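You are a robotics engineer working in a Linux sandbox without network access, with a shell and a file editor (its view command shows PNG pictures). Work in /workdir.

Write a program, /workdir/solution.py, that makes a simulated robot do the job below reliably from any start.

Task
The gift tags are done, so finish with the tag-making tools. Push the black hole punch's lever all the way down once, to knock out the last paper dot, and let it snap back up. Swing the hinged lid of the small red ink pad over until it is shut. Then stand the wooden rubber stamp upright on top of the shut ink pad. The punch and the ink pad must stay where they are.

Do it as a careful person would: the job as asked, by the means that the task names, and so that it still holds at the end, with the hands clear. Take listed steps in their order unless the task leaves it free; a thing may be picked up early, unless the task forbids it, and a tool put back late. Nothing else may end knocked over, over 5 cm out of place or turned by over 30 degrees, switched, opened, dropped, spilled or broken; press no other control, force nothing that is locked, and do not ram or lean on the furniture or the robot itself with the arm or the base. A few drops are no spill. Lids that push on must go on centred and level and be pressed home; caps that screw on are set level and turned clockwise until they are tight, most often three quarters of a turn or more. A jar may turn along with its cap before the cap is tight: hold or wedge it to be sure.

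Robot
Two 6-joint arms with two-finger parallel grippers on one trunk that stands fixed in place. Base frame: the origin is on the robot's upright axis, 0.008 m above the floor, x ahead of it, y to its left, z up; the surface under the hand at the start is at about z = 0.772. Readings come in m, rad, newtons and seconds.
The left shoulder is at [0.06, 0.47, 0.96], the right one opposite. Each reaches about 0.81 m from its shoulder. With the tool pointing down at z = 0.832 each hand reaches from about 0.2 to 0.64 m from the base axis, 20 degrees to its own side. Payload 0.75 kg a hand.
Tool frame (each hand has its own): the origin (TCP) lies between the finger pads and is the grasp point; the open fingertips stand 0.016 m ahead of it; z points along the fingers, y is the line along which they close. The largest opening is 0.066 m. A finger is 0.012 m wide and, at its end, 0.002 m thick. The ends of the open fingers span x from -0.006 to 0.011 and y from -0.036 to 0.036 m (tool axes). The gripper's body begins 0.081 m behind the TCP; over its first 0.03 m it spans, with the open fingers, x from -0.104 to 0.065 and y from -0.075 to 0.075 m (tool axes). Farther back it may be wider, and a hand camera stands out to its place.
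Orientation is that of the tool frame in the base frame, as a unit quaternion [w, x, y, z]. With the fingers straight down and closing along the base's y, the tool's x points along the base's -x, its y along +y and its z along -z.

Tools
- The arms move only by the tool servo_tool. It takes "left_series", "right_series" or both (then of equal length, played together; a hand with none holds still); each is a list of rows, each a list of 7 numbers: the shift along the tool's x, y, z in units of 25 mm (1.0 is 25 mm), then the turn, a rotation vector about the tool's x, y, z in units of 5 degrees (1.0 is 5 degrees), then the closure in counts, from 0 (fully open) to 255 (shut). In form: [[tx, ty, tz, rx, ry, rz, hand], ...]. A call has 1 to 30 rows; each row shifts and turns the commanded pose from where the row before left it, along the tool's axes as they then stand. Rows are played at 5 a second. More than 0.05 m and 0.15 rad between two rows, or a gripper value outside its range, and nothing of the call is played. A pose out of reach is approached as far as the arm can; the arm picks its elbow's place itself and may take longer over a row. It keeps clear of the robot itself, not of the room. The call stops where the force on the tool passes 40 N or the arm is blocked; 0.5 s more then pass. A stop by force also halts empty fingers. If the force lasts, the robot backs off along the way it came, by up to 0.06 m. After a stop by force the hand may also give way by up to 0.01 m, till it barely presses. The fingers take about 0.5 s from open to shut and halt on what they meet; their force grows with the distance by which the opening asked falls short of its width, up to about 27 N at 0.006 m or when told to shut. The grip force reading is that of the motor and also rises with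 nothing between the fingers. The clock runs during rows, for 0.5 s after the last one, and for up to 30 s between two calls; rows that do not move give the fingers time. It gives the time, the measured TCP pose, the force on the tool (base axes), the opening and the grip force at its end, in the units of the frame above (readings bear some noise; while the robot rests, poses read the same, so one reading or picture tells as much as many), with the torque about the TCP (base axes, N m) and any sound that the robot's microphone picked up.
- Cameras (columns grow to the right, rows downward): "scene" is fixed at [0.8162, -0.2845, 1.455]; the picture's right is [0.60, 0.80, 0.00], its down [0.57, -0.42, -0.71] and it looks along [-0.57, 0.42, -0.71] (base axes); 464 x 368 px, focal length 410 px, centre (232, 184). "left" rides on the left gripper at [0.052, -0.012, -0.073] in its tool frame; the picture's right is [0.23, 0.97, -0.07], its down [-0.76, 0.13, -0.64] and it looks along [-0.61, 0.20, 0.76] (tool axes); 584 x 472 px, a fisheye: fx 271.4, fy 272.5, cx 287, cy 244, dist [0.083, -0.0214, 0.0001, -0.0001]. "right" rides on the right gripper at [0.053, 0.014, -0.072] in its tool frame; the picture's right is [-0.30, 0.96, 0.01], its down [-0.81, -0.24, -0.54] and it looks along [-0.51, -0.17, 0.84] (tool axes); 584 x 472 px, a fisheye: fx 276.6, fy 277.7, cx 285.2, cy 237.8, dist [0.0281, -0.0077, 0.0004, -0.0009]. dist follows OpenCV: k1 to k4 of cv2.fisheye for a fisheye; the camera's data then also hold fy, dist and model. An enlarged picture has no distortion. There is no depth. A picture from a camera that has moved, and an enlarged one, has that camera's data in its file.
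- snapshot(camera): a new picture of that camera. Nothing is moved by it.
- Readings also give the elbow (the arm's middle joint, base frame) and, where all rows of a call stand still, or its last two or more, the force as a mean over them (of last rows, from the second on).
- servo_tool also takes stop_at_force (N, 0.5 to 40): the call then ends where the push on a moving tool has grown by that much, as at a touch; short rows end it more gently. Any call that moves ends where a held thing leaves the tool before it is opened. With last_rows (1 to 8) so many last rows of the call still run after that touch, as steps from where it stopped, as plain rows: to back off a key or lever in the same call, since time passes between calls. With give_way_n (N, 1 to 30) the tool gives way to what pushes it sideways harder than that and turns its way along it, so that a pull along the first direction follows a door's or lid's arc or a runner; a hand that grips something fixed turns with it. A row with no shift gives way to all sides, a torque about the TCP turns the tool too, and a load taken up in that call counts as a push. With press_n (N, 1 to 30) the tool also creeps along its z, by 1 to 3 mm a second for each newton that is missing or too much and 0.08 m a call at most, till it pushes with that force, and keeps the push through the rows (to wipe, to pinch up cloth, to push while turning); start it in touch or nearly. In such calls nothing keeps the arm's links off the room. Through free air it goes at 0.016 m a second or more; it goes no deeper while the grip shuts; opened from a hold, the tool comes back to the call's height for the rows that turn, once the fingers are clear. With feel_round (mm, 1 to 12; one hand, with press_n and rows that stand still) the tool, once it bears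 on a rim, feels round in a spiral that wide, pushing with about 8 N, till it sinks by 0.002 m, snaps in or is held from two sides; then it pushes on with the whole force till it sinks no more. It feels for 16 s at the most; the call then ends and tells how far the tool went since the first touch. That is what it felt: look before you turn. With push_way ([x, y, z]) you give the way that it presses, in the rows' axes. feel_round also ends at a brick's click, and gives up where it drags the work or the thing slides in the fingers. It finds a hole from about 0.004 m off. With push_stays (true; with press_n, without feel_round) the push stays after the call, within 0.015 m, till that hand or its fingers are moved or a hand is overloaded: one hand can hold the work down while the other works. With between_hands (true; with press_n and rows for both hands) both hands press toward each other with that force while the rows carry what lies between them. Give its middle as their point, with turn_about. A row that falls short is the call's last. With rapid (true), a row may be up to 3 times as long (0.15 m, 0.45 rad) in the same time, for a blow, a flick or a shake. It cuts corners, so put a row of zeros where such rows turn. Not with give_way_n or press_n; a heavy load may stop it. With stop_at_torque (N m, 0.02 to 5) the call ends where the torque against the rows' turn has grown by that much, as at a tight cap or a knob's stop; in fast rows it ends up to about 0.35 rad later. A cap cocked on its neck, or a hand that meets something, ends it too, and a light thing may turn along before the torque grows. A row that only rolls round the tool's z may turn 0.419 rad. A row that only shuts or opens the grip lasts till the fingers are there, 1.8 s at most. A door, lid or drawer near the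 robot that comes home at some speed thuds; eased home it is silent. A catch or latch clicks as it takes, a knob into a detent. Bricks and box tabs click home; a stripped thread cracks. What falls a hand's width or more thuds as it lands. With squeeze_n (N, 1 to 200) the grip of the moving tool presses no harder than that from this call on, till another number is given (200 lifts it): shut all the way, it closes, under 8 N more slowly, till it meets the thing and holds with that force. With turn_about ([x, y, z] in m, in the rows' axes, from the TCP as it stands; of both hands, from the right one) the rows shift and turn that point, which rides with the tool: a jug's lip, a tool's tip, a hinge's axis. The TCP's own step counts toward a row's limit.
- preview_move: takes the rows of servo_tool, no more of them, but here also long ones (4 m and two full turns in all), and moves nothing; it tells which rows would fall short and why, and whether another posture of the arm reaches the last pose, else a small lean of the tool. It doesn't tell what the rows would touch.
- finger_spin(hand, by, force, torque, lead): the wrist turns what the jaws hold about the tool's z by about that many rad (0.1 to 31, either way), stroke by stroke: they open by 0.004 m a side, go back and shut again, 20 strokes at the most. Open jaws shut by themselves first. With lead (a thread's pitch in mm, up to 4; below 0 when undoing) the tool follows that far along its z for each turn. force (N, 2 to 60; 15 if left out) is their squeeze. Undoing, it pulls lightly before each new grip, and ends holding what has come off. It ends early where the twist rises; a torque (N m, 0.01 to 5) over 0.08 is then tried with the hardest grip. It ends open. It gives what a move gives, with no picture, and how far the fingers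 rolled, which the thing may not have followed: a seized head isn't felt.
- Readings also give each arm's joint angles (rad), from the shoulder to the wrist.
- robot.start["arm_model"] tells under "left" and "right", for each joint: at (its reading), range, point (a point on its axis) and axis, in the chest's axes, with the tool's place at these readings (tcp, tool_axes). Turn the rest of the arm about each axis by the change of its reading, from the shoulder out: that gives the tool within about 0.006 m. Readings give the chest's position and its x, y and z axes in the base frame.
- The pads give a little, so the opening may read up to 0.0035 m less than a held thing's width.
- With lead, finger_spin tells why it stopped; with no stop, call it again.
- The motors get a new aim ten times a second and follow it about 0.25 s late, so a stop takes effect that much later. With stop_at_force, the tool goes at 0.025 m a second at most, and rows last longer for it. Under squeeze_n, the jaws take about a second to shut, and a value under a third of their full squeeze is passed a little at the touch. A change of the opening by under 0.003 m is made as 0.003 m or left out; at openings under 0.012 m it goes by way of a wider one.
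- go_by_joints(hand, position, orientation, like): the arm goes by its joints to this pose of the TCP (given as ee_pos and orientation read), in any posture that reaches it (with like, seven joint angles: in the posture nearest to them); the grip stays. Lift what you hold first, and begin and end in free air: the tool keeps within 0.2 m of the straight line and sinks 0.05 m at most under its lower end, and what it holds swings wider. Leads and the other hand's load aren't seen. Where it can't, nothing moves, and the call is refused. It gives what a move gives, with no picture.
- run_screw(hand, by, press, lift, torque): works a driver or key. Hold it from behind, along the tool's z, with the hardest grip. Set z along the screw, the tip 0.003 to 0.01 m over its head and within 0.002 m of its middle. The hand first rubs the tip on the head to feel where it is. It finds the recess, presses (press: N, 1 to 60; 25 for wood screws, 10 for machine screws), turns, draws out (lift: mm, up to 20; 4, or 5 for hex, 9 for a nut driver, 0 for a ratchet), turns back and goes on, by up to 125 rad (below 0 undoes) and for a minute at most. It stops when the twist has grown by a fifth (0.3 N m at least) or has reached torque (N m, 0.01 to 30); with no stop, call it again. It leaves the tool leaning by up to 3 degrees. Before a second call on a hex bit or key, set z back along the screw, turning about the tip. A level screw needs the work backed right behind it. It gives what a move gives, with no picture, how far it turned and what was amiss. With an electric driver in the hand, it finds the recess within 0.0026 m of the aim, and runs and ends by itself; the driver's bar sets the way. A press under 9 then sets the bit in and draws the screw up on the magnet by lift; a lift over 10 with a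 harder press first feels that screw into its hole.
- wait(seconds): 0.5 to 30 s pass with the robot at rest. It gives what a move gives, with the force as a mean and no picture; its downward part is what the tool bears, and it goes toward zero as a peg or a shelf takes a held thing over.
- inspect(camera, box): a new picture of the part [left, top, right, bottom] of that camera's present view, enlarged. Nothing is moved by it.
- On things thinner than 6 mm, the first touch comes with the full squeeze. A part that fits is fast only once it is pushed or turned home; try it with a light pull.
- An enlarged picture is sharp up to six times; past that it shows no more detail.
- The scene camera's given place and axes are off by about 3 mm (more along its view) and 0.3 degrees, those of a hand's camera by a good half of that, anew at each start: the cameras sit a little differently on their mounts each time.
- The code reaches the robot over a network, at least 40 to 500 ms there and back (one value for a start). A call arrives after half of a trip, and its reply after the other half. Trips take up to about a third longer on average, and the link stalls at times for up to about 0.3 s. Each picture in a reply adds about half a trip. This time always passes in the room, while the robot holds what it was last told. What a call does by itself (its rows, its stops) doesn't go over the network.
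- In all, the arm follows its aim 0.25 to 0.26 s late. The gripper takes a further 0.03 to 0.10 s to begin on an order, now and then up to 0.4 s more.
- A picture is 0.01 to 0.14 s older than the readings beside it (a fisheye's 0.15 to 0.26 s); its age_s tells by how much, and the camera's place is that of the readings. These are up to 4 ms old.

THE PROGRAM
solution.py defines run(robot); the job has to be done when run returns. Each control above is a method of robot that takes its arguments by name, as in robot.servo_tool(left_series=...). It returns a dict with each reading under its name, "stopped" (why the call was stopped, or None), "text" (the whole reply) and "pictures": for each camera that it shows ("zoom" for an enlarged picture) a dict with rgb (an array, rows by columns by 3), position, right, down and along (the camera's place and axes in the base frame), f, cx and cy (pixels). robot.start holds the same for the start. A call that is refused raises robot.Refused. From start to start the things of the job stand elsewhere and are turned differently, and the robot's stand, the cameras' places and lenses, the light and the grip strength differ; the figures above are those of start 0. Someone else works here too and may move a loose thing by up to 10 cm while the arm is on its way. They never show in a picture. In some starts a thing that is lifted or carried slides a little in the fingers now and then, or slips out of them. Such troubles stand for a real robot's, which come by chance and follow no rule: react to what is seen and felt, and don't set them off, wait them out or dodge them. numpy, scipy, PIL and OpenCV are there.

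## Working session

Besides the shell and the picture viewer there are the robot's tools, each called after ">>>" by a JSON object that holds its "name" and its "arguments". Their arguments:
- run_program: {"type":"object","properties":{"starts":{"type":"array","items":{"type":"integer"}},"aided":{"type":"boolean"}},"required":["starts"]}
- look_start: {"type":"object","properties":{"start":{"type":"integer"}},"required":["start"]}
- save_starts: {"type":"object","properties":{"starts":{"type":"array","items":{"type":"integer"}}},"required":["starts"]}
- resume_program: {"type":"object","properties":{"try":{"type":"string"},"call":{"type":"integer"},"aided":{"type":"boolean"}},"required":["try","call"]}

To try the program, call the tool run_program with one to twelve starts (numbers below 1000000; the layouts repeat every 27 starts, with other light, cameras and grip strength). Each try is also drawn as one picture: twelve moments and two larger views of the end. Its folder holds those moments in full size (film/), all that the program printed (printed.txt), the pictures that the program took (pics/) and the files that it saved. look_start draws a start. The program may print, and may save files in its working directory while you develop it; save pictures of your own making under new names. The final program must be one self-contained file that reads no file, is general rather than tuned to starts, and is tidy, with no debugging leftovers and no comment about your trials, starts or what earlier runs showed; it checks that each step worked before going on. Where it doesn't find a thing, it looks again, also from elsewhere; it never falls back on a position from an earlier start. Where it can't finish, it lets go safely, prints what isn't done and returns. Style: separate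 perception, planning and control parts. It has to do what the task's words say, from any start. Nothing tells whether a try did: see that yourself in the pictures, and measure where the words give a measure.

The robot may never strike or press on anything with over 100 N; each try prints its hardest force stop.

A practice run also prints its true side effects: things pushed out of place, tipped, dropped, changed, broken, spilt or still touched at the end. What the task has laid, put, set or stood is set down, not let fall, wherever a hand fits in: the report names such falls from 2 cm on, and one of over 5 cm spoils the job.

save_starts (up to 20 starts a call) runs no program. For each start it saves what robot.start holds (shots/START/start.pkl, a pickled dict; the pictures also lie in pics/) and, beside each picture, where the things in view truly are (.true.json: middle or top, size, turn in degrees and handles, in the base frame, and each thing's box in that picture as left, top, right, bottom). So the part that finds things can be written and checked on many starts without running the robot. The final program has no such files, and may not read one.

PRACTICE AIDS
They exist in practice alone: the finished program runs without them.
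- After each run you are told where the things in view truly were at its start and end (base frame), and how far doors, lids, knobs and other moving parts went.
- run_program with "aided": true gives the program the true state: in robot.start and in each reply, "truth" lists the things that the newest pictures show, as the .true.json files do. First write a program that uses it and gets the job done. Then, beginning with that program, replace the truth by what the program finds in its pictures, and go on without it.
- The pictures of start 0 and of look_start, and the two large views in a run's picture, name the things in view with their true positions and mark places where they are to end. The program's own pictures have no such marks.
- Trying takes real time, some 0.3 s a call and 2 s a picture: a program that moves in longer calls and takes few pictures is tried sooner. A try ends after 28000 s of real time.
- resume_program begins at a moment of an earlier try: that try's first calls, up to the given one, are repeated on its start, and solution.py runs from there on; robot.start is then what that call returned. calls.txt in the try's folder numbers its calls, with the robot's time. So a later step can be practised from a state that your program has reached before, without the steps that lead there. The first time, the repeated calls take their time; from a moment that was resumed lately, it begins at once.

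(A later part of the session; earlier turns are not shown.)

```bash
cd /workdir && cat src/30_plan.py
```

```text
# ======================================================================================
# Planning
# ======================================================================================

@lru_cache(maxsize=8)
def hand_points(opening):
    """Points on the hand in tool axes, and which of them belong to the fingers."""
    points = np.vstack([edge_points(solid, 0.012) for solid in hand_solids(opening)])
    return points, points[:, 2] > -0.06


@lru_cache(maxsize=2)
def finger_end(sign):
    """Points on the end of one open finger, in tool axes."""
    return edge_points(finger_solid(sign, FULL_OPENING)[:8], 0.002)


class Room:
    """What a hand has to keep clear of: the table, the robot's stand, the clutter at
    the table's back, and the given solids."""

    def __init__(self, height, solids=()):
        self.height = height
        fixed = [PLATFORM, block((0.70, 1.2), (-1, 1), (0, 1.6))]
        self.bodies = [(solid.min(axis=0), solid.max(axis=0), np.unique(ConvexHull(solid).equations.round(5), axis=0))
                       for solid in [*fixed, *solids]]

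    def gap(self, points):
        """The least distance of these points from the solids, up to 0.04 m."""
        least = 0.04
        for low, high, faces in self.bodies:
            near = points[np.all((points > low - least) & (points < high + least), axis=1)]
            if len(near):
                least = min(least, (near @ faces[:, :3].T + faces[:, 3]).max(axis=1).min())
        return least

    def hand_gap(self, pose, opening):
        """The same for a hand, of which only the fingers may come down to the table."""
        own, fingers = hand_points(round(opening, 3))
        points = carry(pose, own)
        return min(self.gap(points), points[~fingers, 2].min() - self.height)


def route(start, goal, pose_of, room, opening):
    """Postures that lead from one posture to another, rising or drawing back from what is in the way."""
    def gap(joints):
        pose = pose_of(joints)
        return min(room.hand_gap(pose, opening), pose[2, 3] - room.height - 0.045)

    def free(first, second):
        count = int(np.abs(second - first).max() / 0.03) + 2
        return all(gap(joints) >= enough for joints in np.linspace(first, second, count))

    detours = [np.zeros(6)] + [size * np.array([0, -1, bend, 0, 0, 0]) for size in (0.12, 0.25, 0.45) for bend in (0.5, 1.4)]
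    for slack in (0.9, 0.5):
        least = min(0.035, gap(start), gap(goal))
        enough = min(slack * least, least - 0.002)
        outs, ins = ([step for step in detours if free(end, end + step)] for end in (start, goal))
        for out, back in sorted(itertools.product(outs, ins), key=lambda pair: np.abs(pair).sum()):
            if free(start + out, goal + back):
                return [start + out] * bool(out.any()) + [goal + back] * bool(back.any()) + [goal]
    raise Trouble("there is no free way for the arm")


def rest_posture(linkage, scene_picture):
    """A posture drawn back from the table that hides little of it from the scene camera."""
    work = block(np.linspace(0.30, 0.62, 17), np.linspace(-0.32, 0.32, 33), [TABLE_GUESS])

    def left_in_view(joints):
        view = View(scene_picture)
        view.hide(linkage.solids(joints, FULL_OPENING, linkage.pose(joints)))
        return sample(view.shown, view.project(work)[None]).sum()

    places = [(0.25, 0.30), (0.29, 0.39), (0.30, 0.47), (0.18, 0.27)]
    postures = [linkage.solve(frame(tool_axes(0, 0.1), [x, y * linkage.sign, 1.04])) for x, y in places]
    return max((joints for joints in postures if joints is not None), key=left_in_view)


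def viewpoints(linkage, round_number):
    """Postures from which a hand's camera overlooks its half of the table; others each round."""
    shift = [0.025 * (round_number % 3), -0.04 * (round_number % 2), 0.01 * (round_number % 4)]
    spots = [((0.34, 0.10, 0.99), 0.0, 0.2), ((0.49, 0.13, 0.95), -0.7, 0.35), ((0.52, 0.25, 0.97), -1.3, 0.15),
             ((0.41, 0.26, 0.98), -0.2, 0.1)]
    poses = [frame(tool_axes(heading * linkage.sign, lean), np.add(place, shift) * [1, linkage.sign, 1])
             for place, heading, lean in spots]
    return [joints for joints in map(linkage.solve, poses) if joints is not None]


@dataclass
class Move:
    """One way to do a step: `path` gives the tool's poses for the thing as it lies."""

    arm: object
    path: object
    merit: float


def reachable(linkage, poses):
    joints = None
    for pose in poses:
        before, joints = joints, linkage.solve(pose, joints)
        if joints is None or joints[4] < 0.25 or (before is not None and np.abs(joints - before).max() > 1.2):
            return False
    return True


def ranked(moves, thing, rooms, opening):
    """The moves that are in reach and have room, the best first; tight ones lose merit.
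    `rooms` holds one room for the whole path, or one for each of its poses."""
    waiting, rated = sorted(moves, key=lambda move: move.merit), []
    while waiting or rated:
        if rated and (not waiting or rated[-1].merit >= waiting[-1].merit):
            move = rated.pop()
            if reachable(move.arm.linkage, move.path(thing)):
                yield move
            continue
        move = waiting.pop()
        poses, gap = move.path(thing), 0.02
        stretch = max(map(move.arm.linkage.stretch, poses))
        for pose, room in zip(poses, itertools.cycle(rooms)):
            gap = min(gap, room.hand_gap(pose, opening)) if gap > 0.004 and stretch < Linkage.REACH else 0.0
        if gap > 0.004:
            rated.append(replace(move, merit=move.merit - 3 * (1 - gap / 0.02) ** 2 - 8 * max(stretch - 0.56, 0)))
            rated.sort(key=lambda move: move.merit)


def press_path(axes, punch):
    """Shut fingers: high over the lever's handle, just over it, and with the lever down."""
    top, bottom = punch.handle(0.0), punch.handle(punch.FULL_SWING)
    bottom[:2] += 0.3 * (top - bottom)[:2]
    return [tool_at(axes, fingertip(1, 0.0), place) for place in (top + 0.06 * UP, top + 0.008 * UP, bottom)]


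def press_moves(arms, punch):
    for arm, lean, roll in itertools.product(arms, np.arange(6) * 0.12, (0.0, 0.7, -0.7)):
        axes = tool_axes(bearing(punch.place - arm.linkage.shoulder), lean, roll)
        yield Move(arm, partial(press_path, axes), -2 * lean - 0.1 * abs(roll))


LID_STATIONS = np.radians([15, 30, 45, 62, 80, 95, 109, 121, 136, 151, 166, 177])
BESIDE, DOWN, UNDER, FREED, TIPPED, HOME = 2, 3, 4, 7, 11, 16


def lid_swing_at(station):
    return LID_STATIONS[station - UNDER - 1]


def lid_path(edge, inward, skew, lean, finger, pad):
    """One open finger, leaning like a ramp. It comes from above to BESIDE the lid's edge, goes
    DOWN and UNDER it, and round the hinge till the lid is FREED, TIPPED over and HOME."""
    axes = pad.pose[:3, :3] @ tool_axes(inward + skew, lean, -finger * np.pi / 2)

    def pose(depth, swing, height=None):
        """The fingertip so deep behind the lid; without a height, the finger touches the lid's back."""
        lid = pad.pose @ hinged(pad.PIVOT, swing)
        tool = tool_at(axes, fingertip(finger, FULL_OPENING), carry(lid, edge + depth * level(inward)))
        if height is None:
            x, y, z = carry(inverse(lid) @ tool, finger_end(finger)).T
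            height = pad.LID_GAP - z[(np.abs(x) < pad.LID_SIDE) & (y < pad.LID_END)].max(initial=0.0)
        return shifted(tool, height * lid[:3, 2])

    below = 0.0025 - 0.01 * np.sin(pad.swing)
    bite = (pad.LID_GAP - 0.0025) * np.tan(lean + FINGER_TAPER) + 0.0035
    poses = [shifted(pose(-0.008, pad.swing, below), lift * UP) for lift in (0.07, 0.035, 0.008, 0.0)]
    poses.append(pose(bite, pad.swing, below))
    poses += [pose(np.interp(swing, [0.15, 0.85], [bite, 0.013]), swing) for swing in np.maximum(LID_STATIONS, pad.swing)]
    return poses + [shifted(poses[-1], 0.07 * UP)]


def lid_moves(arm, pad):
    edges = [([x, pad.LID_END, 0], -np.pi / 2, -4 * abs(x)) for x in (0.0, 0.022, -0.022)]
    edges += [([side * pad.LID_SIDE, y, 0], (1 + side) * np.pi / 2, 70 * (y - 0.08))
              for side in (1, -1) for y in (0.074, 0.069, 0.063)]
    ways = itertools.product(edges, np.radians([0, 15, -15, 30, -30, 45, -45]), np.radians([58, 51, 44, 36]), (1, -1))
    for (edge, inward, merit), skew, lean, finger in ways:
        yield Move(arm, partial(lid_path, np.array(edge), inward, skew, lean, finger), merit + 4 * (lean - 1.0) - skew ** 2)


def hold_path(heading, lean, roll, pad):
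    """Shut fingers: from above onto the pad near its hinge; then over to its front, onto that, and away."""
    axes = pad.pose[:3, :3] @ tool_axes(heading, lean, roll)
    heights = SHUT_TIP @ axes[2]
    tip = SHUT_TIP[heights < heights.min() + 0.001].mean(axis=0)
    rear, front = (tool_at(axes, tip, pad.point([x, y, pad.FELT[:, 2].max()]))
                   for x, y in ((0.0, 0.015), (-0.02 * np.cos(heading), -0.013)))
    if not pad.caught:
        rear = front
    away = 0.02 * UP - 0.05 * axes[:, 2]
    return [shifted(rear, away), shifted(rear, 0.008 * UP), rear, shifted(front, 0.008 * UP), front, shifted(front, away - 0.01 * UP)]


def hold_moves(arm, pad):
    ahead = bearing((pad.place - arm.linkage.shoulder) @ pad.pose[:3, :3])
    ways = itertools.product(np.radians(np.arange(-80, 81, 20)), np.radians([20, 32, 42, 52]), np.arange(-3, 5) * np.pi / 4)
    for skew, lean, roll in ways:
        yield Move(arm, partial(hold_path, ahead + skew, lean, roll), -1.5 * (lean - 0.35) - 0.2 * skew ** 2 - 0.1 * abs(roll))


def lid_merit(lift, hold, release):
    """The later the holding hand can let go, the better."""
    return lift.merit + (hold.merit + 1.5 * (release - TIPPED - 1) if hold else 0.0)


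def swept_lid(pad, first, last):
    swings = np.maximum(np.linspace(first, last, 5), pad.swing)
    return [np.vstack([replace(pad, swing=swing).solids()[-1] for swing in swings])]


def swept_hand(poses, opening=FULL_OPENING):
    return [np.vstack([carry(pose, solid) for pose in poses]) for solid in hand_solids(opening)]


def pick_path(grip, stamp):
    """Open fingers: drawn back from the knob, and round it. The grip is given in the stamp's axes."""
    pose = stamp.pose @ grip
    return [shifted(pose, 0.02 * UP - 0.045 * pose[:3, 2]), pose]


def pick_moves(arms, stamp):
    grasp_point = np.array([0.002, 0.0, 0.005 if stamp.tilt > 0.5 else 0.0])
    ways = itertools.product(np.radians(np.arange(0, 360, 15)), np.radians([5, 20, 35, 48, 60, 72, 84]), (0.0, np.pi))
    for heading, lean, roll in ways:
        grip = tool_at(tool_axes(heading, lean, roll), grasp_point, stamp.size * stamp.KNOB)
        if abs((stamp.pose @ grip)[2, 1]) < 0.15:
            yield from (Move(arm, partial(pick_path, grip), -lean - 0.1 * roll) for arm in arms)


def carry_path(hand, goal, stamp):
    """The hand with the stamp in it: lifted a little, across, down at the goal, and away."""
    down = goal @ inverse(stamp.pose) @ hand
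    height = max(down[2, 3] + 0.014, hand[2, 3] + 0.02)
    lifted, over = (shifted(pose, (height - pose[2, 3]) * UP) for pose in (hand, down))
    across = [nudged(lifted, share * twist_between(lifted, over)) for share in np.linspace(0, 1, 8)]
    return across + [down, shifted(down, 0.02 * UP - 0.045 * down[:3, 2])]


def goals_on(pad):
    """Ways for the stamp to stand on the shut pad; lengthwise is best."""
    return [(frame(pad.pose[:3, :3] @ turn(yaw * UP), pad.point(pad.TOP)), -3 * np.sin(yaw) ** 2)
            for yaw in np.radians(np.arange(0, 360, 15))]


class Planner:
    """Chooses the moves for the things as they lie. Each plan is a tuple that begins
    with its first move, or None where there is no way."""

    def __init__(self, arms, things, table):
        self.arms, self.table = arms, table
        self.punch, self.pad, self.stamp = things[Punch], things[Pad], things[Stamp]

    def room(self, things, solids=()):
        return Room(self.table.height, [*solids, *(solid for thing in things for solid in thing.solids())])

    def press(self):
        moves = ranked(press_moves(self.arms, self.punch), self.punch, [self.room([self.pad, self.stamp])], 0.0)
        return next(zip(moves), None)

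    def lid(self, mind_stamp=True):
        """The move that swings the lid, the move with which the other hand holds the pad, and the
        place in the first one's path at which that hand lets go. A tipped lid needs no holding."""
        pad, others = self.pad, [self.punch] + [self.stamp] * mind_stamp

        def clear_of(holds, things, early, late):
            return ranked(holds, pad, [self.room(things, early)] * 3 + [self.room(things, late)] * 3, 0.0)

        best, top = None, -np.inf
        for lifter, holder in (self.arms, self.arms[::-1]):
            lifts = list(itertools.islice(ranked(lid_moves(lifter, pad), pad, [self.room(others)], FULL_OPENING), 40))
            if lifts and pad.swing > lid_swing_at(TIPPED):
                best, top = max((best, top), ((lifts[0], None, UNDER), lifts[0].merit), key=lambda pair: pair[1])
                continue
            for release in (TIPPED + 1, TIPPED) if lifts else ():
                holds = list(clear_of(hold_moves(holder, pad), others, swept_lid(pad, 0.0, 0.9),
                                      swept_lid(pad, 0.8, lid_swing_at(release) + 0.07)))
                for lift in lifts:
                    if not holds or lid_merit(lift, holds[0], release) < top + 0.3:
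                        break
                    poses = lift.path(pad)
                    hold = next(clear_of(holds, [], swept_hand(poses[:FREED + 1]), swept_hand(poses[FREED:release + 1])), None)
                    if hold and lid_merit(lift, hold, release) > top:
                        best, top = (lift, hold, release), lid_merit(lift, hold, release)
        return best

    def carry_stamp(self, stamp, goals):
        """The move that picks the stamp up, and the best of the (pose, merit) goals to which it can be taken."""
        room = self.room([self.punch, self.pad])
        body = np.vstack([edge_points(stamp.PARTS[0], 0.008), stamp.KNOB])
        best, top = None, -np.inf
        for pick in ranked(pick_moves(self.arms, stamp), stamp, [room], FULL_OPENING):
            if pick.merit < top + 0.1:
                break
            hand = pick.path(stamp)[-1]
            moves = [Move(pick.arm, partial(carry_path, hand, goal), pick.merit + merit - 0.1 * turn_between(stamp.pose, goal))
                     for goal, merit in goals]
            for move in ranked([move for move in moves if move.merit > top], stamp, [room], FULL_OPENING):
                carried = [pose @ inverse(hand) @ stamp.pose for pose in move.path(stamp)]
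                if move.merit > top and min(room.gap(carry(pose, body)) for pose in carried[1:-2]) > 0.003:
                    best, top = (pick, carried[-2]), move.merit
                    break
        return best

    def stamp_to_pad(self):
        return self.carry_stamp(self.stamp, goals_on(self.pad)) or self.stamp_to_free_spot()

    def stamp_to_free_spot(self, taken=()):
        """The stamp set down clear of the taken solids, where a new grip can bring it to the pad."""
        room, girth = self.room([self.punch, self.pad], taken), lathed((0.01, 0.0), (0.01, 0.035), (0.04, 0.01), (0.075, 0.015))
        spots = [spot for spot in self.table.bare_spots() if spot[0] < 0.5 and room.gap(spot + girth) > 0.03]
        spots.sort(key=lambda spot: np.linalg.norm(spot - self.stamp.place) + 1.5 * abs(spot[1]))
        ways = self.stamp.ways_to_lie(self.table.height)[1:3 if self.stamp.tilt > 0.5 else 2]
        for spot, way, yaw in itertools.product(spots[:6:2], ways, np.arange(8) * np.pi / 4):
            there = way.changed([*(spot - way.point(way.MIDDLE))[:2], 0, 0, 0, yaw, 0, 0])
            plan = self.carry_stamp(self.stamp, [(there.pose, 0.0)])
            if plan and self.carry_stamp(there, goals_on(self.pad)):
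                return plan
        return None

    def stamp_aside(self):
        """The stamp put out of the way, if it cramps the hands at the lid."""
        cramped = self.lid()
        if cramped and lid_merit(*cramped) > -4.0:
            return None
        free = self.lid(mind_stamp=False)
        if not free or (cramped and lid_merit(*free) < lid_merit(*cramped) + 2.0):
            return None
        return self.stamp_to_free_spot([solid for move in free[:2] if move for solid in swept_hand(move.path(self.pad))])
```

```bash
cd /workdir && cat src/50_arm.py dev/mk.sh dev/dbg.py dev/rec.py
```

```text
# ======================================================================================
# Control
# ======================================================================================

CREEPING, CAREFUL, BRISK = 0.02, 0.05, 0.12


class Stopped(Trouble):
    """The robot has ended a move early."""


class Arm:
    """Drives one arm along joint paths, making up for its joints' sag and friction."""

    COMPLIANCE = np.array([0.005, 0.0036, 0.0014, 0.010, 0.007, 0.02])
    FRICTION = np.array([0.003, 0.003, 0.003, 0.002, 0.0035, 0.002])
    FRICTION_UNDER_LOAD = np.array([0.0, 0.0024, 0.001, 0.0, 0.0, 0.0])

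    def __init__(self, robot, side):
        self.robot, self.side = robot, side
        self.linkage = Linkage(robot.start, side)
        self.grip = OPEN
        self.way = np.zeros(6)
        self.extra_lead = np.zeros((2, 6))
        self.take(robot.start)
        self.forget_aim()

    def forget_aim(self):
        self.goal, self.aim, self.aim_known, self.push = self.joints, self.joints, False, 0.0

    def take(self, reply):
        """Keep this arm's readings from a reply."""
        w, x, y, z = reply[f"{self.side}_orientation"]
        self.read_pose = frame(Rotation.from_quat([x, y, z, w]).as_matrix(), reply[f"{self.side}_ee_pos"])
        joints = np.array(reply[f"{self.side}_joint angles"])[MOVING_JOINTS]
        pose, jacobian = self.linkage.pose_and_jacobian(joints)
        self.joints = joints + np.linalg.lstsq(jacobian, twist_between(pose, self.read_pose), rcond=0.005)[0]
        self.opening = reply[f"{self.side}_grip_width"]
        self.force = np.array(reply.get(f"{self.side}_mean force", reply[f"{self.side}_force"]))
        self.reply = reply

    def lead(self, joints, way, push):
        """How far each motor's aim has to lie from its joint to keep it moving this way
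        while the fingers push down with so many newtons."""
        weight = self.linkage.gravity(joints)
        friction = self.FRICTION + self.FRICTION_UNDER_LOAD * np.abs(weight)
        load = weight + push * self.linkage.pose_and_jacobian(joints)[1][2]
        return way * friction - self.COMPLIANCE * load + np.where(way > 0, *self.extra_lead)

    def jump(self, joints):
        """Go through free air by the robot's own joint move, which also settles the aim."""
        aim = joints + self.lead(joints, np.zeros(6), 0.0)
        pose = self.linkage.pose(aim)
        x, y, z, w = Rotation.from_matrix(pose[:3, :3]).as_quat().tolist()
        self.take(self.robot.go_by_joints(hand=self.side, position=pose[:3, 3].tolist(), orientation=[w, x, y, z],
                                          like=np.insert(aim, 2, 0.0).tolist()))
        self.goal, self.aim, self.aim_known = joints, aim, True
        if self.reply["stopped"]:
            self.forget_aim()

    def play(self, aims, **options):
        """Send motor aims, one to a row."""
        for first in range(0, len(aims), 30):
            batch = aims[first:first + 30]
            poses = [self.linkage.pose(aim) for aim in [self.aim] + batch]
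            steps = [inverse(a) @ b for a, b in zip(poses, poses[1:])]
            rows = [(step[:3, 3] / 0.025).tolist() + (np.degrees(turn_vector(step[:3, :3])) / 5).tolist() + [self.grip]
                    for step in steps]
            self.take(self.robot.servo_tool(**{f"{self.side}_series": rows}, **options))
            if self.reply["stopped"] or "out of reach" in self.reply["text"]:
                self.forget_aim()
                raise Stopped(f"the {self.side} arm was stopped: {self.reply['stopped'] or 'out of reach'}")
            self.aim = batch[-1]

    def follow(self, path, pace, push=0.0):
        """Move through these postures at a pace in metres a second and ease to a halt,
        while the downward push changes evenly to the given one."""
        stations = [(self.goal, self.way)]
        for goal in path:
            twist = twist_between(self.linkage.pose(self.goal), self.linkage.pose(goal))
            step = goal - self.goal
            length = max(np.linalg.norm(twist[:3]), 0.3 * np.linalg.norm(twist[3:]), 0.2 * np.abs(step).max())
            count = int((length + 0.001 * abs(push - self.push) / len(path)) / (0.2 * pace)) + 1
            self.way = np.where(np.abs(step) > 0.001, np.sign(step), self.way)
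            stations += [(joints, self.way) for joints in np.linspace(self.goal, goal, count + 1)[1:]]
            self.goal = goal
        pushes, self.push = np.linspace(self.push, push, len(stations)), push
        aims = [joints + self.lead(joints, way, push) for (joints, way), push in zip(stations, pushes)]
        self.play(aims[1:-1] + [aims[-1] + share * (aims[-2] - aims[-1]) for share in (0.4, 0.1, 0.0, 0.0)])

    def settle(self, tolerance):
        """Creep up to the goal in free air, learning what lead the joints lack."""
        for _ in range(4):
            if np.linalg.norm(self.shortfall()) < tolerance:
                return
            lacking = np.clip(self.goal - self.joints, -0.01, 0.01)
            self.extra_lead = np.clip(self.extra_lead + 0.6 * lacking * [self.way > 0, self.way <= 0], -0.02, 0.02)
            self.way = np.where(np.abs(lacking) > 0.001, np.sign(lacking), self.way)
            self.follow([self.goal], CREEPING)

    def shortfall(self):
        """From where the tool is to where it should be."""
        return self.linkage.pose(self.goal)[:3, 3] - self.read_pose[:3, 3]

    def ease(self):
        """Stop pushing."""
        if self.push:
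            self.follow([self.goal], CAREFUL)

    def holds_knob(self):
        return self.grip == SHUT and 0.012 < self.opening < Stamp.KNOB_WIDTH + 0.005

    def set_grip(self, closure):
        if closure != self.grip:
            self.grip = closure
            self.play([self.aim] * 3)


cd /workdir; cat src/[0-5]*.py "$@" dev/rec.py > solution.py

def _wrap(cls, name, fn):
    old = getattr(cls, name)
    def new(self, *a, **k):
        r = old(self, *a, **k); fn(self, r, *a, **k); return r
    setattr(cls, name, new)
_wrap(Job, 'glide', lambda j, r, arm, poses, *a, **k: note('glide', arm.side, poses[-1], j.eyes.hand_pose(arm), arm.push))
_wrap(Job, 'approach', lambda j, r, kind, plan: note('plan', kind.NAME, [(m.arm.side, round(m.merit, 2), m.path.args) if isinstance(m, Move) else m for m in r], {k.NAME: (t.pose, t.size, t.swing) for k, t in j.things.items()}))
_wrap(Arm, 'follow', lambda a, r, *x, **k: note('follow', a.side, a.shortfall(), a.push))
_wrap(Eyes, 'fix', lambda e, r, v, arm, q: note('fix', arm.side, len(r[0]) if r else 0))
for _n in ('survey', 'press_lever', 'swing_lid', 'shut_lid', 'move_stamp'):
    _wrap(Job, _n, lambda j, r, *a, _n=_n: note('done', _n, {k.NAME: (t.pose, t.size, t.swing) for k, t in j.things.items()}))


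import pickle as _pickle, time as _time, traceback as _tb
_LOG = []
def note(*a):
    _LOG.append(('note', a, None))
class _Rec:
    def __init__(s, robot):
        s._r = robot; s.start = robot.start; s.Refused = robot.Refused
        _LOG.append(('start', {}, robot.start))
    def __getattr__(s, name):
        f = getattr(s._r, name)
        def call(**k):
            try: r = f(**k)
            except s.Refused as e:
                _LOG.append((name, k, {'refused': str(e)})); raise
            _LOG.append((name, k, r)); return r
        return call
_run = run
def run(robot):
    try: _run(_Rec(robot))
    finally: _pickle.dump(_LOG, open('log.pkl', 'wb'))
```

```bash
cd /workdir && cat src/26_things.py src/28_eyes.py
```

```text
@dataclass(frozen=True, eq=False)
class Thing:
    """A thing as it lies: its pose, its size against the usual one, and how far its
    hinged part is swung. Its own axes start under its middle, x along its longer side."""

    pose: np.ndarray
    size: float = 1.0
    swing: float = 0.0
    cue, two_faced = "black", False

    @property
    def place(self):
        return self.pose[:3, 3]

    def point(self, own_point):
        return carry(self.pose, self.size * np.asarray(own_point))

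    def layers(self):
        return [(cue, self.point(solid)) for cue, solid in self.build()]

    def solids(self):
        return [solid for _, solid in self.layers()]

    def changed(self, values):
        """The thing shifted and turned about its middle by values[:6], resized and swung."""
        middle = frame(np.eye(3), self.point(self.MIDDLE))
        pose = nudged(middle, values[:6]) @ inverse(middle) @ self.pose
        return replace(self, pose=pose, size=float(np.clip(self.size + values[6], 0.9, 1.1)),
                       swing=float(np.clip(self.swing + values[7], 0.0, self.FULL_SWING)))

    def ways_to_lie(self, height):
        return [self]

    def twins(self):
        """The poses in which the thing looks just the same."""
        return [self, replace(self, pose=self.pose @ frame(turn(np.pi * UP), 0.0))][:1 + self.two_faced]

    def distance_from(self, other):
        """How far the rim of its foot lies from where the other's does."""
        rim = lathed((0.0, self.RADIUS))
        return np.linalg.norm(carry(self.pose, rim) - carry(other.pose, rim), axis=1).max()


class Punch(Thing):
    NAME, RADIUS, HEIGHTS, CONVINCING = "hole punch", 0.05, (0.012, 0.045), 0.2
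    MIDDLE = np.array([0.0, 0.0, 0.03])
    PIVOT, HANDLE = np.array([0.0, 0.0275, 0.033]), np.array([0.0, -0.035, 0.0685])
    FULL_SWING = np.radians(16)
    BASE = rounded_block(0.0545, (-0.05, 0.05), (0.0, 0.015), 0.007)
    HEAD = rounded_block(0.0495, (0.0, 0.04), (0.01, 0.034), 0.005)
    LEVER = np.array([[side * half_width, y, z] for side in (1, -1) for half_width, y, z in (
        (50.5, 28, 33), (50.5, 33, 37), (50.5, -10, 60), (50.5, -30, 66), (50, -42, 69), (45, -48.6, 68))]) / 1000

    def build(self):
        return [("black", self.BASE), ("black", self.HEAD), ("black", carry(hinged(self.PIVOT, self.swing), self.LEVER))]

    def handle(self, swing):
        return self.point(carry(hinged(self.PIVOT, swing), self.HANDLE))


class Pad(Thing):
    NAME, RADIUS, HEIGHTS, CONVINCING = "ink pad", 0.026, (0.015,), 0.3
    MIDDLE = np.array([0.0, 0.0, 0.01])
    PIVOT, TOP = np.array([0.0, 0.0288, 0.0128]), np.array([0.0, 0.0, 0.019])
    FULL_SWING = np.pi
    CASE = rounded_block(0.037, (-0.0255, 0.0255), (0.0, 0.012), 0.004)
    FELT = block((-0.032, 0.032), (-0.02125, 0.02125), (0.0128, 0.0155))
    LID_SIDE, LID_END, LID_GAP = 0.037, 0.083, 0.0066
    LID = rounded_block(LID_SIDE, (0.0315, LID_END), (LID_GAP, 0.0128), 0.004)

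    @property
    def cue(self):
        return "red" if self.swing < 2 else "black"

    @property
    def shut(self):
        return self.swing > self.FULL_SWING - 0.12

    two_faced = shut

    @property
    def caught(self):
        """Whether the lid lies flat, where a catch holds it."""
        return self.swing < 0.25

    def build(self):
        return [("black", self.CASE), ("red", self.FELT), ("black", carry(hinged(self.PIVOT, self.swing), self.LID))]


class Stamp(Thing):
    NAME, RADIUS, HEIGHTS, CONVINCING = "rubber stamp", 0.018, (0.014, 0.064), 0.52
    cue, two_faced = "wood", True
    MIDDLE, KNOB = np.array([0.0, 0.0, 0.035]), np.array([0.0, 0.0, 0.064])
    KNOB_WIDTH, FULL_SWING = 0.0305, 0.0
    PARTS = [block((-0.031, 0.031), (-0.016, 0.016), (0.003, 0.0205)),
             lathed((0.0205, 0.0095), (0.042, 0.00775)),
             lathed((0.042, 0.00775), (0.052, 0.011)),
             lathed((0.052, 0.011), (0.060, 0.0145), (0.066, 0.01525), (0.072, 0.01275), (0.0775, 0.00775))]

    def build(self):
        return [("wood", part) for part in self.PARTS]

    @property
    def tilt(self):
        return np.arccos(np.clip(self.pose[2, 2], -1, 1))

    def ways_to_lie(self, height):
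        """As it is, and on the table: upright, on its long side, on its short side."""
        rests = (([0, 0, 0], 0.0), ([np.pi / 2, 0, 0], 0.016), ([0, 1.89, 0], 0.036))
        return [self] + [replace(self, pose=frame(turn(tip), [*self.place[:2], height + lift])) for tip, lift in rests]


SLIDING = np.array([0.002, 0.002, 0, 0, 0, 0.05, 0, 0])
TUMBLING = np.array([0.002, 0.002, 0.002, 0.05, 0.05, 0.05, 0, 0])
SWINGING = np.array([0, 0, 0, 0, 0, 0, 0, 0.06])


def scorer(thing, evidence, with_edges):
    """A measure of how well things like this one, and near it, explain the pictures."""
    areas = np.array([each.judge(thing.layers())[1] for each in evidence]) + 300

    def score(trial):
        layers = trial.layers()
        total, _, _, edges = np.array([each.judge(layers, with_edges) for each in evidence]).T
        return np.mean(total / areas + 0.7 * edges)

    return score


def fit(thing, evidence, freedom, fine=True):
    """The thing moved, as far as it has the freedom, to where it suits the pictures best."""
    score = scorer(thing, evidence, with_edges=fine)
    values, _ = climb(lambda values: score(thing.changed(values)), np.zeros(8),
                      freedom * (1 if fine else 4), halvings=3 if fine else 2)
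    return thing.changed(values)


def support(thing, evidence):
    """Up to 1 for each picture: how fully it shows the thing's looks on it and not round it."""
    layers, middle = thing.layers(), thing.point(thing.MIDDLE)
    swollen = [(layers[0][0], middle + (solid - middle) * 1.4) for _, solid in layers]
    total, area, _, _ = np.array([each.judge(layers) for each in evidence]).T
    wider, wider_area, _, _ = np.array([each.judge(swollen + layers) for each in evidence]).T
    return np.sum(0.65 * total / area - 0.35 * (wider - total) / np.maximum(wider_area - area, 0.5 * area))


def sight(thing, evidence):
    """Up to 1 for each picture: how much it shows of the place where the thing should be."""
    return sum(shown / area for _, area, shown, _ in (each.judge(thing.layers()) for each in evidence))


def likeness(thing, evidence):
    return support(thing, evidence) / max(sight(thing, evidence), 0.3 * len(evidence), 0.6)


def conviction(thing, evidence):
    """Grows with each picture that shows the thing well, and falls with each that does not."""
    return support(thing, evidence) - 0.8 * thing.CONVINCING * max(sight(thing, evidence), 1.0)


def doubtful(thing, evidence):
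    return sight(thing, evidence) > 0.6 and likeness(thing, evidence) < thing.CONVINCING


def gone(thing, evidence):
    """Whether the pictures show the thing's place without the thing."""
    return sight(thing, evidence) > 0.6 and likeness(thing, evidence) < 0.6 * thing.CONVINCING


def likely_places(like, evidence, count):
    """The places on the table over which most pictures show a blob of this thing's colour."""
    cells = evidence[0].table.cells[50:510:4, 40:-40:4] * [1, 1, 0]
    votes = np.mean([sample(getattr(each, like.cue), each.view.project(cells + like.point(height * UP) * UP))
                     for each in evidence for height in like.HEIGHTS], axis=0)
    radius = like.RADIUS / 0.004
    blobs = blur(votes, radius / 2) - 0.7 * blur(votes, 1.5 * radius)
    peaks = blobs == cv2.dilate(blobs, np.ones((int(radius) * 2 + 1,) * 2))
    return cells[peaks][np.argsort(-blobs[peaks])[:count]]


def best_of(rivals, evidence, freedom):
    """Of several guesses at one thing in one place, the one that can be fitted best."""
    first = rivals[0]
    rivals = sorted((fit(thing, evidence, freedom, fine=False) for thing in rivals), key=scorer(first, evidence, False))
    return max((fit(thing, evidence, freedom) for thing in [first] + rivals[-2:]), key=scorer(first, evidence, True))


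def search(like, evidence):
    """The best match, anywhere on the table, for a thing that lies the way this one does."""
    found = [fit(like, evidence, SLIDING, fine=False)]
    for place in likely_places(like, evidence, 6):
        x, y, _ = place - like.point(like.MIDDLE)
        trials = [like.changed([x, y, 0, 0, 0, yaw, 0, 0]) for yaw in np.arange(16) * np.pi / 8]
        found.append(fit(max(trials, key=scorer(trials[0], evidence, False)), evidence, SLIDING, fine=False))
    best = max(found, key=lambda thing: conviction(thing, evidence))
    return best_of([best.changed([0, 0, 0, 0, 0, yaw, 0, 0]) for yaw in np.arange(4) * np.pi / 2], evidence, SLIDING)


def find(like, evidence):
    """The thing as the pictures show it now, or None where they do not show it."""
    found = [search(way, evidence) for way in like.ways_to_lie(evidence[0].table.height)]
    best = max(found, key=lambda thing: conviction(thing, evidence))
    best = min(best.twins(), key=like.distance_from)
    return best if likeness(best, evidence) > best.CONVINCING else None


def with_size(thing, evidence):
    """The thing at the size that the pictures show."""
    trials = [fit(replace(thing, size=size), evidence, SLIDING) for size in np.linspace(0.94, 1.06, 7)]
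    return max(trials, key=scorer(thing, evidence, True))


def with_swing(thing, evidence):
    """The thing, close to where it was, with its hinged part as the pictures show it."""
    swings = np.linspace(0, thing.FULL_SWING, int(thing.FULL_SWING / 0.4) + 2)
    return best_of([thing] + [replace(thing, swing=swing) for swing in swings], evidence, SLIDING + SWINGING)


def in_hand(stamp, hand, evidence):
    """The held stamp, which may have slid in the fingers or swung between them."""
    swung = [replace(stamp, pose=hand @ frame(turn([0, angle, 0]), 0.0) @ inverse(hand) @ stamp.pose)
             for angle in (0.0, 0.4, -0.4, 0.9, -0.9)]
    return best_of(swung, evidence, TUMBLING)


class Eyes:
    """Takes the pictures and gives them their places in the map's axes."""

    def __init__(self, robot, arms):
        self.robot, self.arms = robot, arms
        pictures = robot.start["pictures"]
        self.scene = View(pictures["scene"])
        self.levelling = np.eye(4)
        self.mounts = {arm: inverse(arm.read_pose) @ View(pictures[arm.side]).pose for arm in arms}
        self.calibration = Calibration(self.scene.pose[:3, 3])
        self.table, self.calibrated = None, False

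    def hand_pose(self, arm):
        return self.calibration.true_pose(arm.linkage, arm.joints)

    def arm_solids(self, arm):
        return arm.linkage.solids(arm.joints, arm.opening, self.hand_pose(arm))

    def enlarged(self, box):
        return View(self.robot.inspect(camera="scene", box=[int(edge) for edge in box])["pictures"]["zoom"])

    def levelled(self, view):
        view.pose = self.levelling @ view.pose
        for arm in self.arms:
            view.hide(self.arm_solids(arm))
        return view

    def overview(self):
        """All of the table that the scene camera sees, three times enlarged."""
        size = np.array(self.scene.shown.shape[::-1])
        pixels = self.scene.project(block(np.linspace(0.25, 0.72, 24), np.linspace(-0.45, 0.45, 46), [TABLE_GUESS]))
        corners = block(*np.linspace(0, size * 2 / 3 - 3, 3).T, [0])[:, :2]
        tiles = [self.enlarged([*low, *(low + size / 3 + 3)]) for low in corners
                 if np.all((pixels > low) & (pixels < low + size / 3), axis=1).sum() > 5]
        return self.levelled(stitched(self.robot.start["pictures"]["scene"], tiles, 3))

    def close_ups(self, places, margin):
        """The scene camera's enlarged view round these places; none if they are outside its field."""
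        points = carry(inverse(self.levelling), places)[:, None] + lathed((0.0, margin), (0.07, margin / 2))
        pixels = np.clip(self.scene.project(points.reshape(-1, 3)), 0, self.scene.shown.shape[::-1])
        if np.ptp(pixels, axis=0).min() < 20:
            return []
        return [self.levelled(self.enlarged([*pixels.min(axis=0), *pixels.max(axis=0)]))]

    def shoot(self, arm):
        """A hand camera's view with the fingers masked, its arm, and the arm's posture."""
        view = View(self.robot.snapshot(camera=arm.side)["pictures"][arm.side])
        view.pose = self.mounts[arm]
        view.hide([edge_points(finger_solid(sign, arm.opening), 0.01) for sign in (1, -1)], 3 if self.calibrated else 10)
        view.pose = self.hand_pose(arm) @ self.mounts[arm]
        others = [solid for other in self.arms if other is not arm for solid in self.arm_solids(other)[2:]]
        view.hide([solid for solid in others if carry(inverse(view.pose), solid)[:, 2].min() > 0], 3)
        return view, arm, arm.joints

    def fix(self, view, arm, joints):
        """Place a hand view on the map and learn from it where the hand truly is."""
        view.pose = expected = self.calibration.true_pose(arm.linkage, joints) @ self.mounts[arm]
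        matches = self.table.locate(view)
        if matches and self.calibration.learn(arm.linkage, joints, view.pose @ inverse(self.mounts[arm])):
            return matches
        view.pose = expected
        return None

    def draw_map(self, scene, height, shots):
        """Start the map and the calibration afresh; gives the sightings of the table."""
        self.table, self.calibration = TableMap(height, scene), Calibration(scene.pose[:3, 3])
        fixes = [(shot, self.fix(*shot)) for shot in shots]
        if {arm for (_, arm, _), matches in fixes if matches} != set(self.arms):
            raise Trouble("the hand cameras do not recognise the table top")
        return [(view, *matches) for (view, _, _), matches in fixes if matches]

    def calibrate(self, scene, shots):
        """Find the cameras' mounts, the table's height and the arms' errors from a survey."""
        for arm in self.arms:
            self.mounts[arm] = true_mount([view for view, owner, _ in shots if owner is arm], self.mounts[arm])
        correction = level_scene_camera(scene, TABLE_GUESS, self.draw_map(scene, TABLE_GUESS, shots))
        self.levelling, scene.pose = correction @ self.levelling, correction @ scene.pose
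        self.draw_map(scene, TABLE_GUESS, shots)
        eye = scene.pose[2, 3]
        self.draw_map(scene, eye + (TABLE_GUESS - eye) / self.calibration.scale, shots)
        self.calibrated = True

    def take_in(self, scene, shots):
        """Evidence from a tour of the table, the scene camera's first."""
        if self.calibrated:
            for shot in shots:
                self.fix(*shot)
        else:
            self.calibrate(scene, shots)
        return self.weigh([scene] + [view for view, _, _ in shots])

    def weigh(self, views):
        self.table.merge(views)
        return [Evidence(view, self.table) for view in views]

    def look(self, arm, place):
        """Evidence from this arm's camera, and from the scene camera round a place."""
        shot = self.shoot(arm)
        close_ups = self.close_ups([place], 0.1)
        self.fix(*shot)
        return self.weigh([shot[0]] + close_ups)

    def look_round(self, places):
        """Evidence from the scene camera alone, over these places and well round them."""
        return [Evidence(view, self.table) for view in self.close_ups(places, 0.14)]
```

```bash
cd /workdir && cat dev/lib.py dev/tl.py dev/piece.py dev/lidan.py; ls runs/016_start80
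```

```text
import glob,pickle,sys,time,json
for f in sorted(glob.glob('/workdir/src/*.py')): exec(compile(open(f).read(),f,'exec'))
np.set_printoptions(precision=2,suppress=True,linewidth=190)
def load(run): return pickle.load(open(f'/workdir/runs/{run}/log.pkl','rb'))
class FakeRobot:
    def __init__(s,start): s.start=start
def truth(st):
    T={}
    for c in ['scene','left','right']:
        for t in json.load(open(f'/workdir/shots/{st}/pics/000_{c}.true.json'))['things']: T[t['name']]=t
    return T
def tile(ims,cols,size=None,out='/workdir/v/a.png'):
    ims=[cv2.resize(i,size or ims[0].shape[1::-1],interpolation=cv2.INTER_AREA) for i in ims]
    ims=[i if i.ndim==3 else np.dstack([i]*3) for i in ims]
    while len(ims)%cols: ims.append(ims[0]*0)
    cv2.imwrite(out,np.vstack([np.hstack(ims[i:i+cols]) for i in range(0,len(ims),cols)])[:,:,::-1])
def crop(e,th,cue=None,n=200,zoom=1.4,extra=()):
    v=getattr(e,'view',e); P=[v.project(s) for s in th.solids()]
    A=np.vstack(P);c=(A.max(0)+A.min(0))/2;S=n/(np.ptp(A,axis=0).max()*zoom)
    src=v.rgb if cue is None else np.dstack([(getattr(e,cue)*127+128).astype(np.uint8)]*3)
    im=cv2.warpAffine(src,np.c_[np.eye(2)*S,n/2-c*S],(n,n),flags=cv2.INTER_CUBIC)
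    for q in P: cv2.polylines(im,[cv2.convexHull(np.round((q-c)*S+n/2).astype(np.int32))],True,(0,255,0),1)
    for q in extra: cv2.polylines(im,[cv2.convexHull(np.round((v.project(q)-c)*S+n/2).astype(np.int32))],True,(255,255,0),1)
    return im
def true_things(st):
    T=truth(st); z=T['rubber stamp']['foot_top_z'][0]; out={}
    for kind,tn in((Punch,'hole punch'),(Pad,'red ink pad'),(Stamp,'rubber stamp')):
        t=T.get(tn,{'centre':[.482,.23],'yaw':-39}); out[kind]=kind(frame(turn(np.radians(t['yaw'])*UP),[*t['centre'][:2],z]))
    return z,out
def arms_of(st):
    start=pickle.load(open(f'/workdir/shots/{st}/start.pkl','rb')); return [Arm(FakeRobot(start),s) for s in SIDES]
class Replay:
    class Refused(Exception): pass
    def __init__(s,run): s.L=[l for l in load(run) if l[0]!='note']; s.start=s.L[0][2]; s.i=0
    def __getattr__(s,name):
        def call(**k):
            s.i+=1
            if s.i>=len(s.L) or s.L[s.i][0]!=name: raise StopIteration(f'replay diverged at {s.i}')
            r=s.L[s.i][2]
            if 'refused' in r: raise s.Refused(r['refused'])
            return r
        return call
def sub(p,*pairs):
    s=open(p).read()
    for a,b in pairs:
        assert s.count(a)==1,(p,a,s.count(a)); s=s.replace(a,b)
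    open(p,'w').write(s)
class Walk:
    """Walks a log's pictures, whatever program made it."""
    Refused=Exception
    def __init__(s,run):
        s.A=load(run); s.start=s.A[0][2]; s.k=0; s.i=0; s.job=Job(s); s.eyes=s.job.eyes; s.notes=[]
    def snapshot(s,**k): return s.cur
    inspect=snapshot
    def events(s):
        for l in s.A[1:]:
            if l[0]=='note': s.notes.append(l[1]); yield 'note',l[1]; continue
            s.i+=1; s.cur=l[2]
            if 'left_ee_pos' in l[2]:
                for a in s.job.arms: a.take(l[2])
                yield 'move',l
            elif l[0]=='snapshot': yield 'shot',s.eyes.shoot(s.job.arms[l[1]['camera']=='right'])
            elif l[0]=='inspect': yield 'zoom',View(l[2]['pictures']['zoom'])
    def survey(s):
        s.ev=s.events(); shots=[]; tiles=[]
        for k,v in s.ev:
            if k=='shot': shots.append(v)
            elif k=='zoom': tiles.append(v)
            elif tiles: break
        return s.eyes.take_in(s.eyes.levelled(stitched(s.start['pictures']['scene'],tiles,3)),shots)
    def looks(s):
        """(arm, evidence) for each later hand shot with its close-ups"""
        shot=None; z=[]
        for k,v in s.ev:
            if k=='zoom': z.append(s.eyes.levelled(v))
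            elif k=='shot': shot=v; z=[]; s.eyes.fix(*v); s.hand=s.eyes.hand_pose(v[1]); s.opening=v[1].opening
            elif k=='move' and shot:
                if 0<len(z)<=2: yield shot[1],s.eyes.weigh([shot[0]]+z[:1])+[Evidence(v,s.eyes.table) for v in z[1:]]
                shot=None
import sys; sys.path.insert(0,'/workdir/dev')
from lib import *
def timeline(run,a=0,b=9999):
    L=load(run); i=0
    for k,l in enumerate(L):
        if l[0]=='note':
            if a<=i<=b+1:
                n=l[1]
                if n[0]=='follow': print(f'   short {n[2]*1000} push {n[3]:.0f}',end='')
                elif n[0]=='fix': print(f'   fix {n[2]}',end='')
                elif n[0]=='done': print(f'\n== {n[1]}',end='')
                elif n[0]=='plan': print(f'\n== plan {n[1]}',[m[:2] for m in n[2] if isinstance(m,tuple)],end='')
                elif n[0]!='glide': print('  ',n,end='')
            continue
        if a<=i<=b and l[0]!='start':
            r=l[2]
            if 'refused' in r: print(f'\n{i} {l[0]} REFUSED {r["refused"]}',end='')
            elif l[0] in('servo_tool','go_by_joints'):
                s=l[1].get('hand') or [x[:-7] for x in l[1] if x.endswith('series')][0]
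                f=np.array(r.get(s+'_mean force',r[s+'_force']))
                snd=[x for x in r['text'].split('\n') if 'heard' in x]
                print(f'\n{i} t{r["t"]:.0f} {s[0]} n{len(l[1].get(s+"_series",[]))} z{r[s+"_ee_pos"][2]*1000:.1f} F{np.round(f).astype(int)} w{r[s+"_grip_width"]*1000:.0f}',r['stopped'] or '',*snd,end='')
            else: print(f'\n{i} {l[0]} {l[1].get("camera")}',end='')
        i+=1
    print()
if __name__=='__main__': timeline(sys.argv[1],*map(int,sys.argv[2:]))
import sys; sys.path.insert(0,'/workdir/dev')
from lib import *
run,call,n=sys.argv[1],int(sys.argv[2]),int(sys.argv[3])
A=load(run); L=[l for l in A if l[0]!='note']
P=[l[1][3]['ink pad'][0] for l in A if l[0]=='note' and l[1][0]=='plan'][0]
px=View(L[0][2]['pictures']['scene']).project(carry(P,[0,0.045,0.015])); f=L[0][2]['pictures']['scene']['f']
r=0.075*f/np.linalg.norm(P[:3,3]-L[0][2]['pictures']['scene']['position'])
box=[int(v) for v in np.clip([*(px-r),*(px+r)],0,[464,368,464,368])]
key=list(L[call][1])[0]
open('/workdir/solution.py','w').write(f'''
import numpy as np
ROWS={L[call][1][key]!r}
def run(robot):
    for i in range(0,len(ROWS),{n}):
        r=robot.servo_tool({key}=ROWS[i:i+{n}])
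        z=robot.inspect(camera="scene",box={box}); s=robot.snapshot(camera="{key[:-7]}")
        T={{t['name']:t for t in (z['truth']['things'] if isinstance(z['truth'],dict) else z['truth'])}}
        lid,pad=T.get('ink pad lid',{{}}),T.get('red ink pad',{{}})
        print(lid.get('now'),pad.get('centre',[0])[:2],pad.get('yaw'),end='; ')
'''+open('/workdir/dev/rec.py').read())
import sys; sys.path.insert(0,'/workdir/dev')
from lib import *
def lidan(run):
    L=load(run); on=False; i=-1
    for k,l in enumerate(L):
        if l[0]!='note': i+=1; last=l[2]; continue
        n=l[1]
        if n[0]=='plan':
            on=n[1]=='ink pad'
            if on:
                P=n[3]['ink pad'][0]
                a=n[2][0][2]; print(run,i,'lift',n[2][0][0],a[0]*1000,np.degrees(a[1:4]).round(),a[4],'hold',np.degrees(n[2][1][2]).round() if n[2][1] else None,'rel',n[2][2],'pad',P[:3,3]*1000,np.degrees(bearing(P[:,0])).round(1),'swing %.0f'%np.degrees(n[3]['ink pad'][2])); side=n[2][0][0]; f=a[4]
        if on and n[0]=='glide' and n[1]==side:
            o='left' if side=='right' else 'right'
            tip=lambda pose: carry(inverse(P),carry(pose,fingertip(f,FULL_OPENING)))*1000
            print('   ',i,'goal',tip(n[2]).round(1),'at',tip(n[3]).round(1),'F',np.round(last.get(side+'_mean force',last[side+'_force'])),'holder z',last[o+'_ee_pos'][2],np.round(last[o+'_force']))
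        if n[0]=='done' and n[1] in('swing_lid','survey'): on=False
if __name__=='__main__':
    for r in sys.argv[1:]: lidan(r)
calls.txt
film
film.png
log.pkl
pics
printed.txt
solution.py
```

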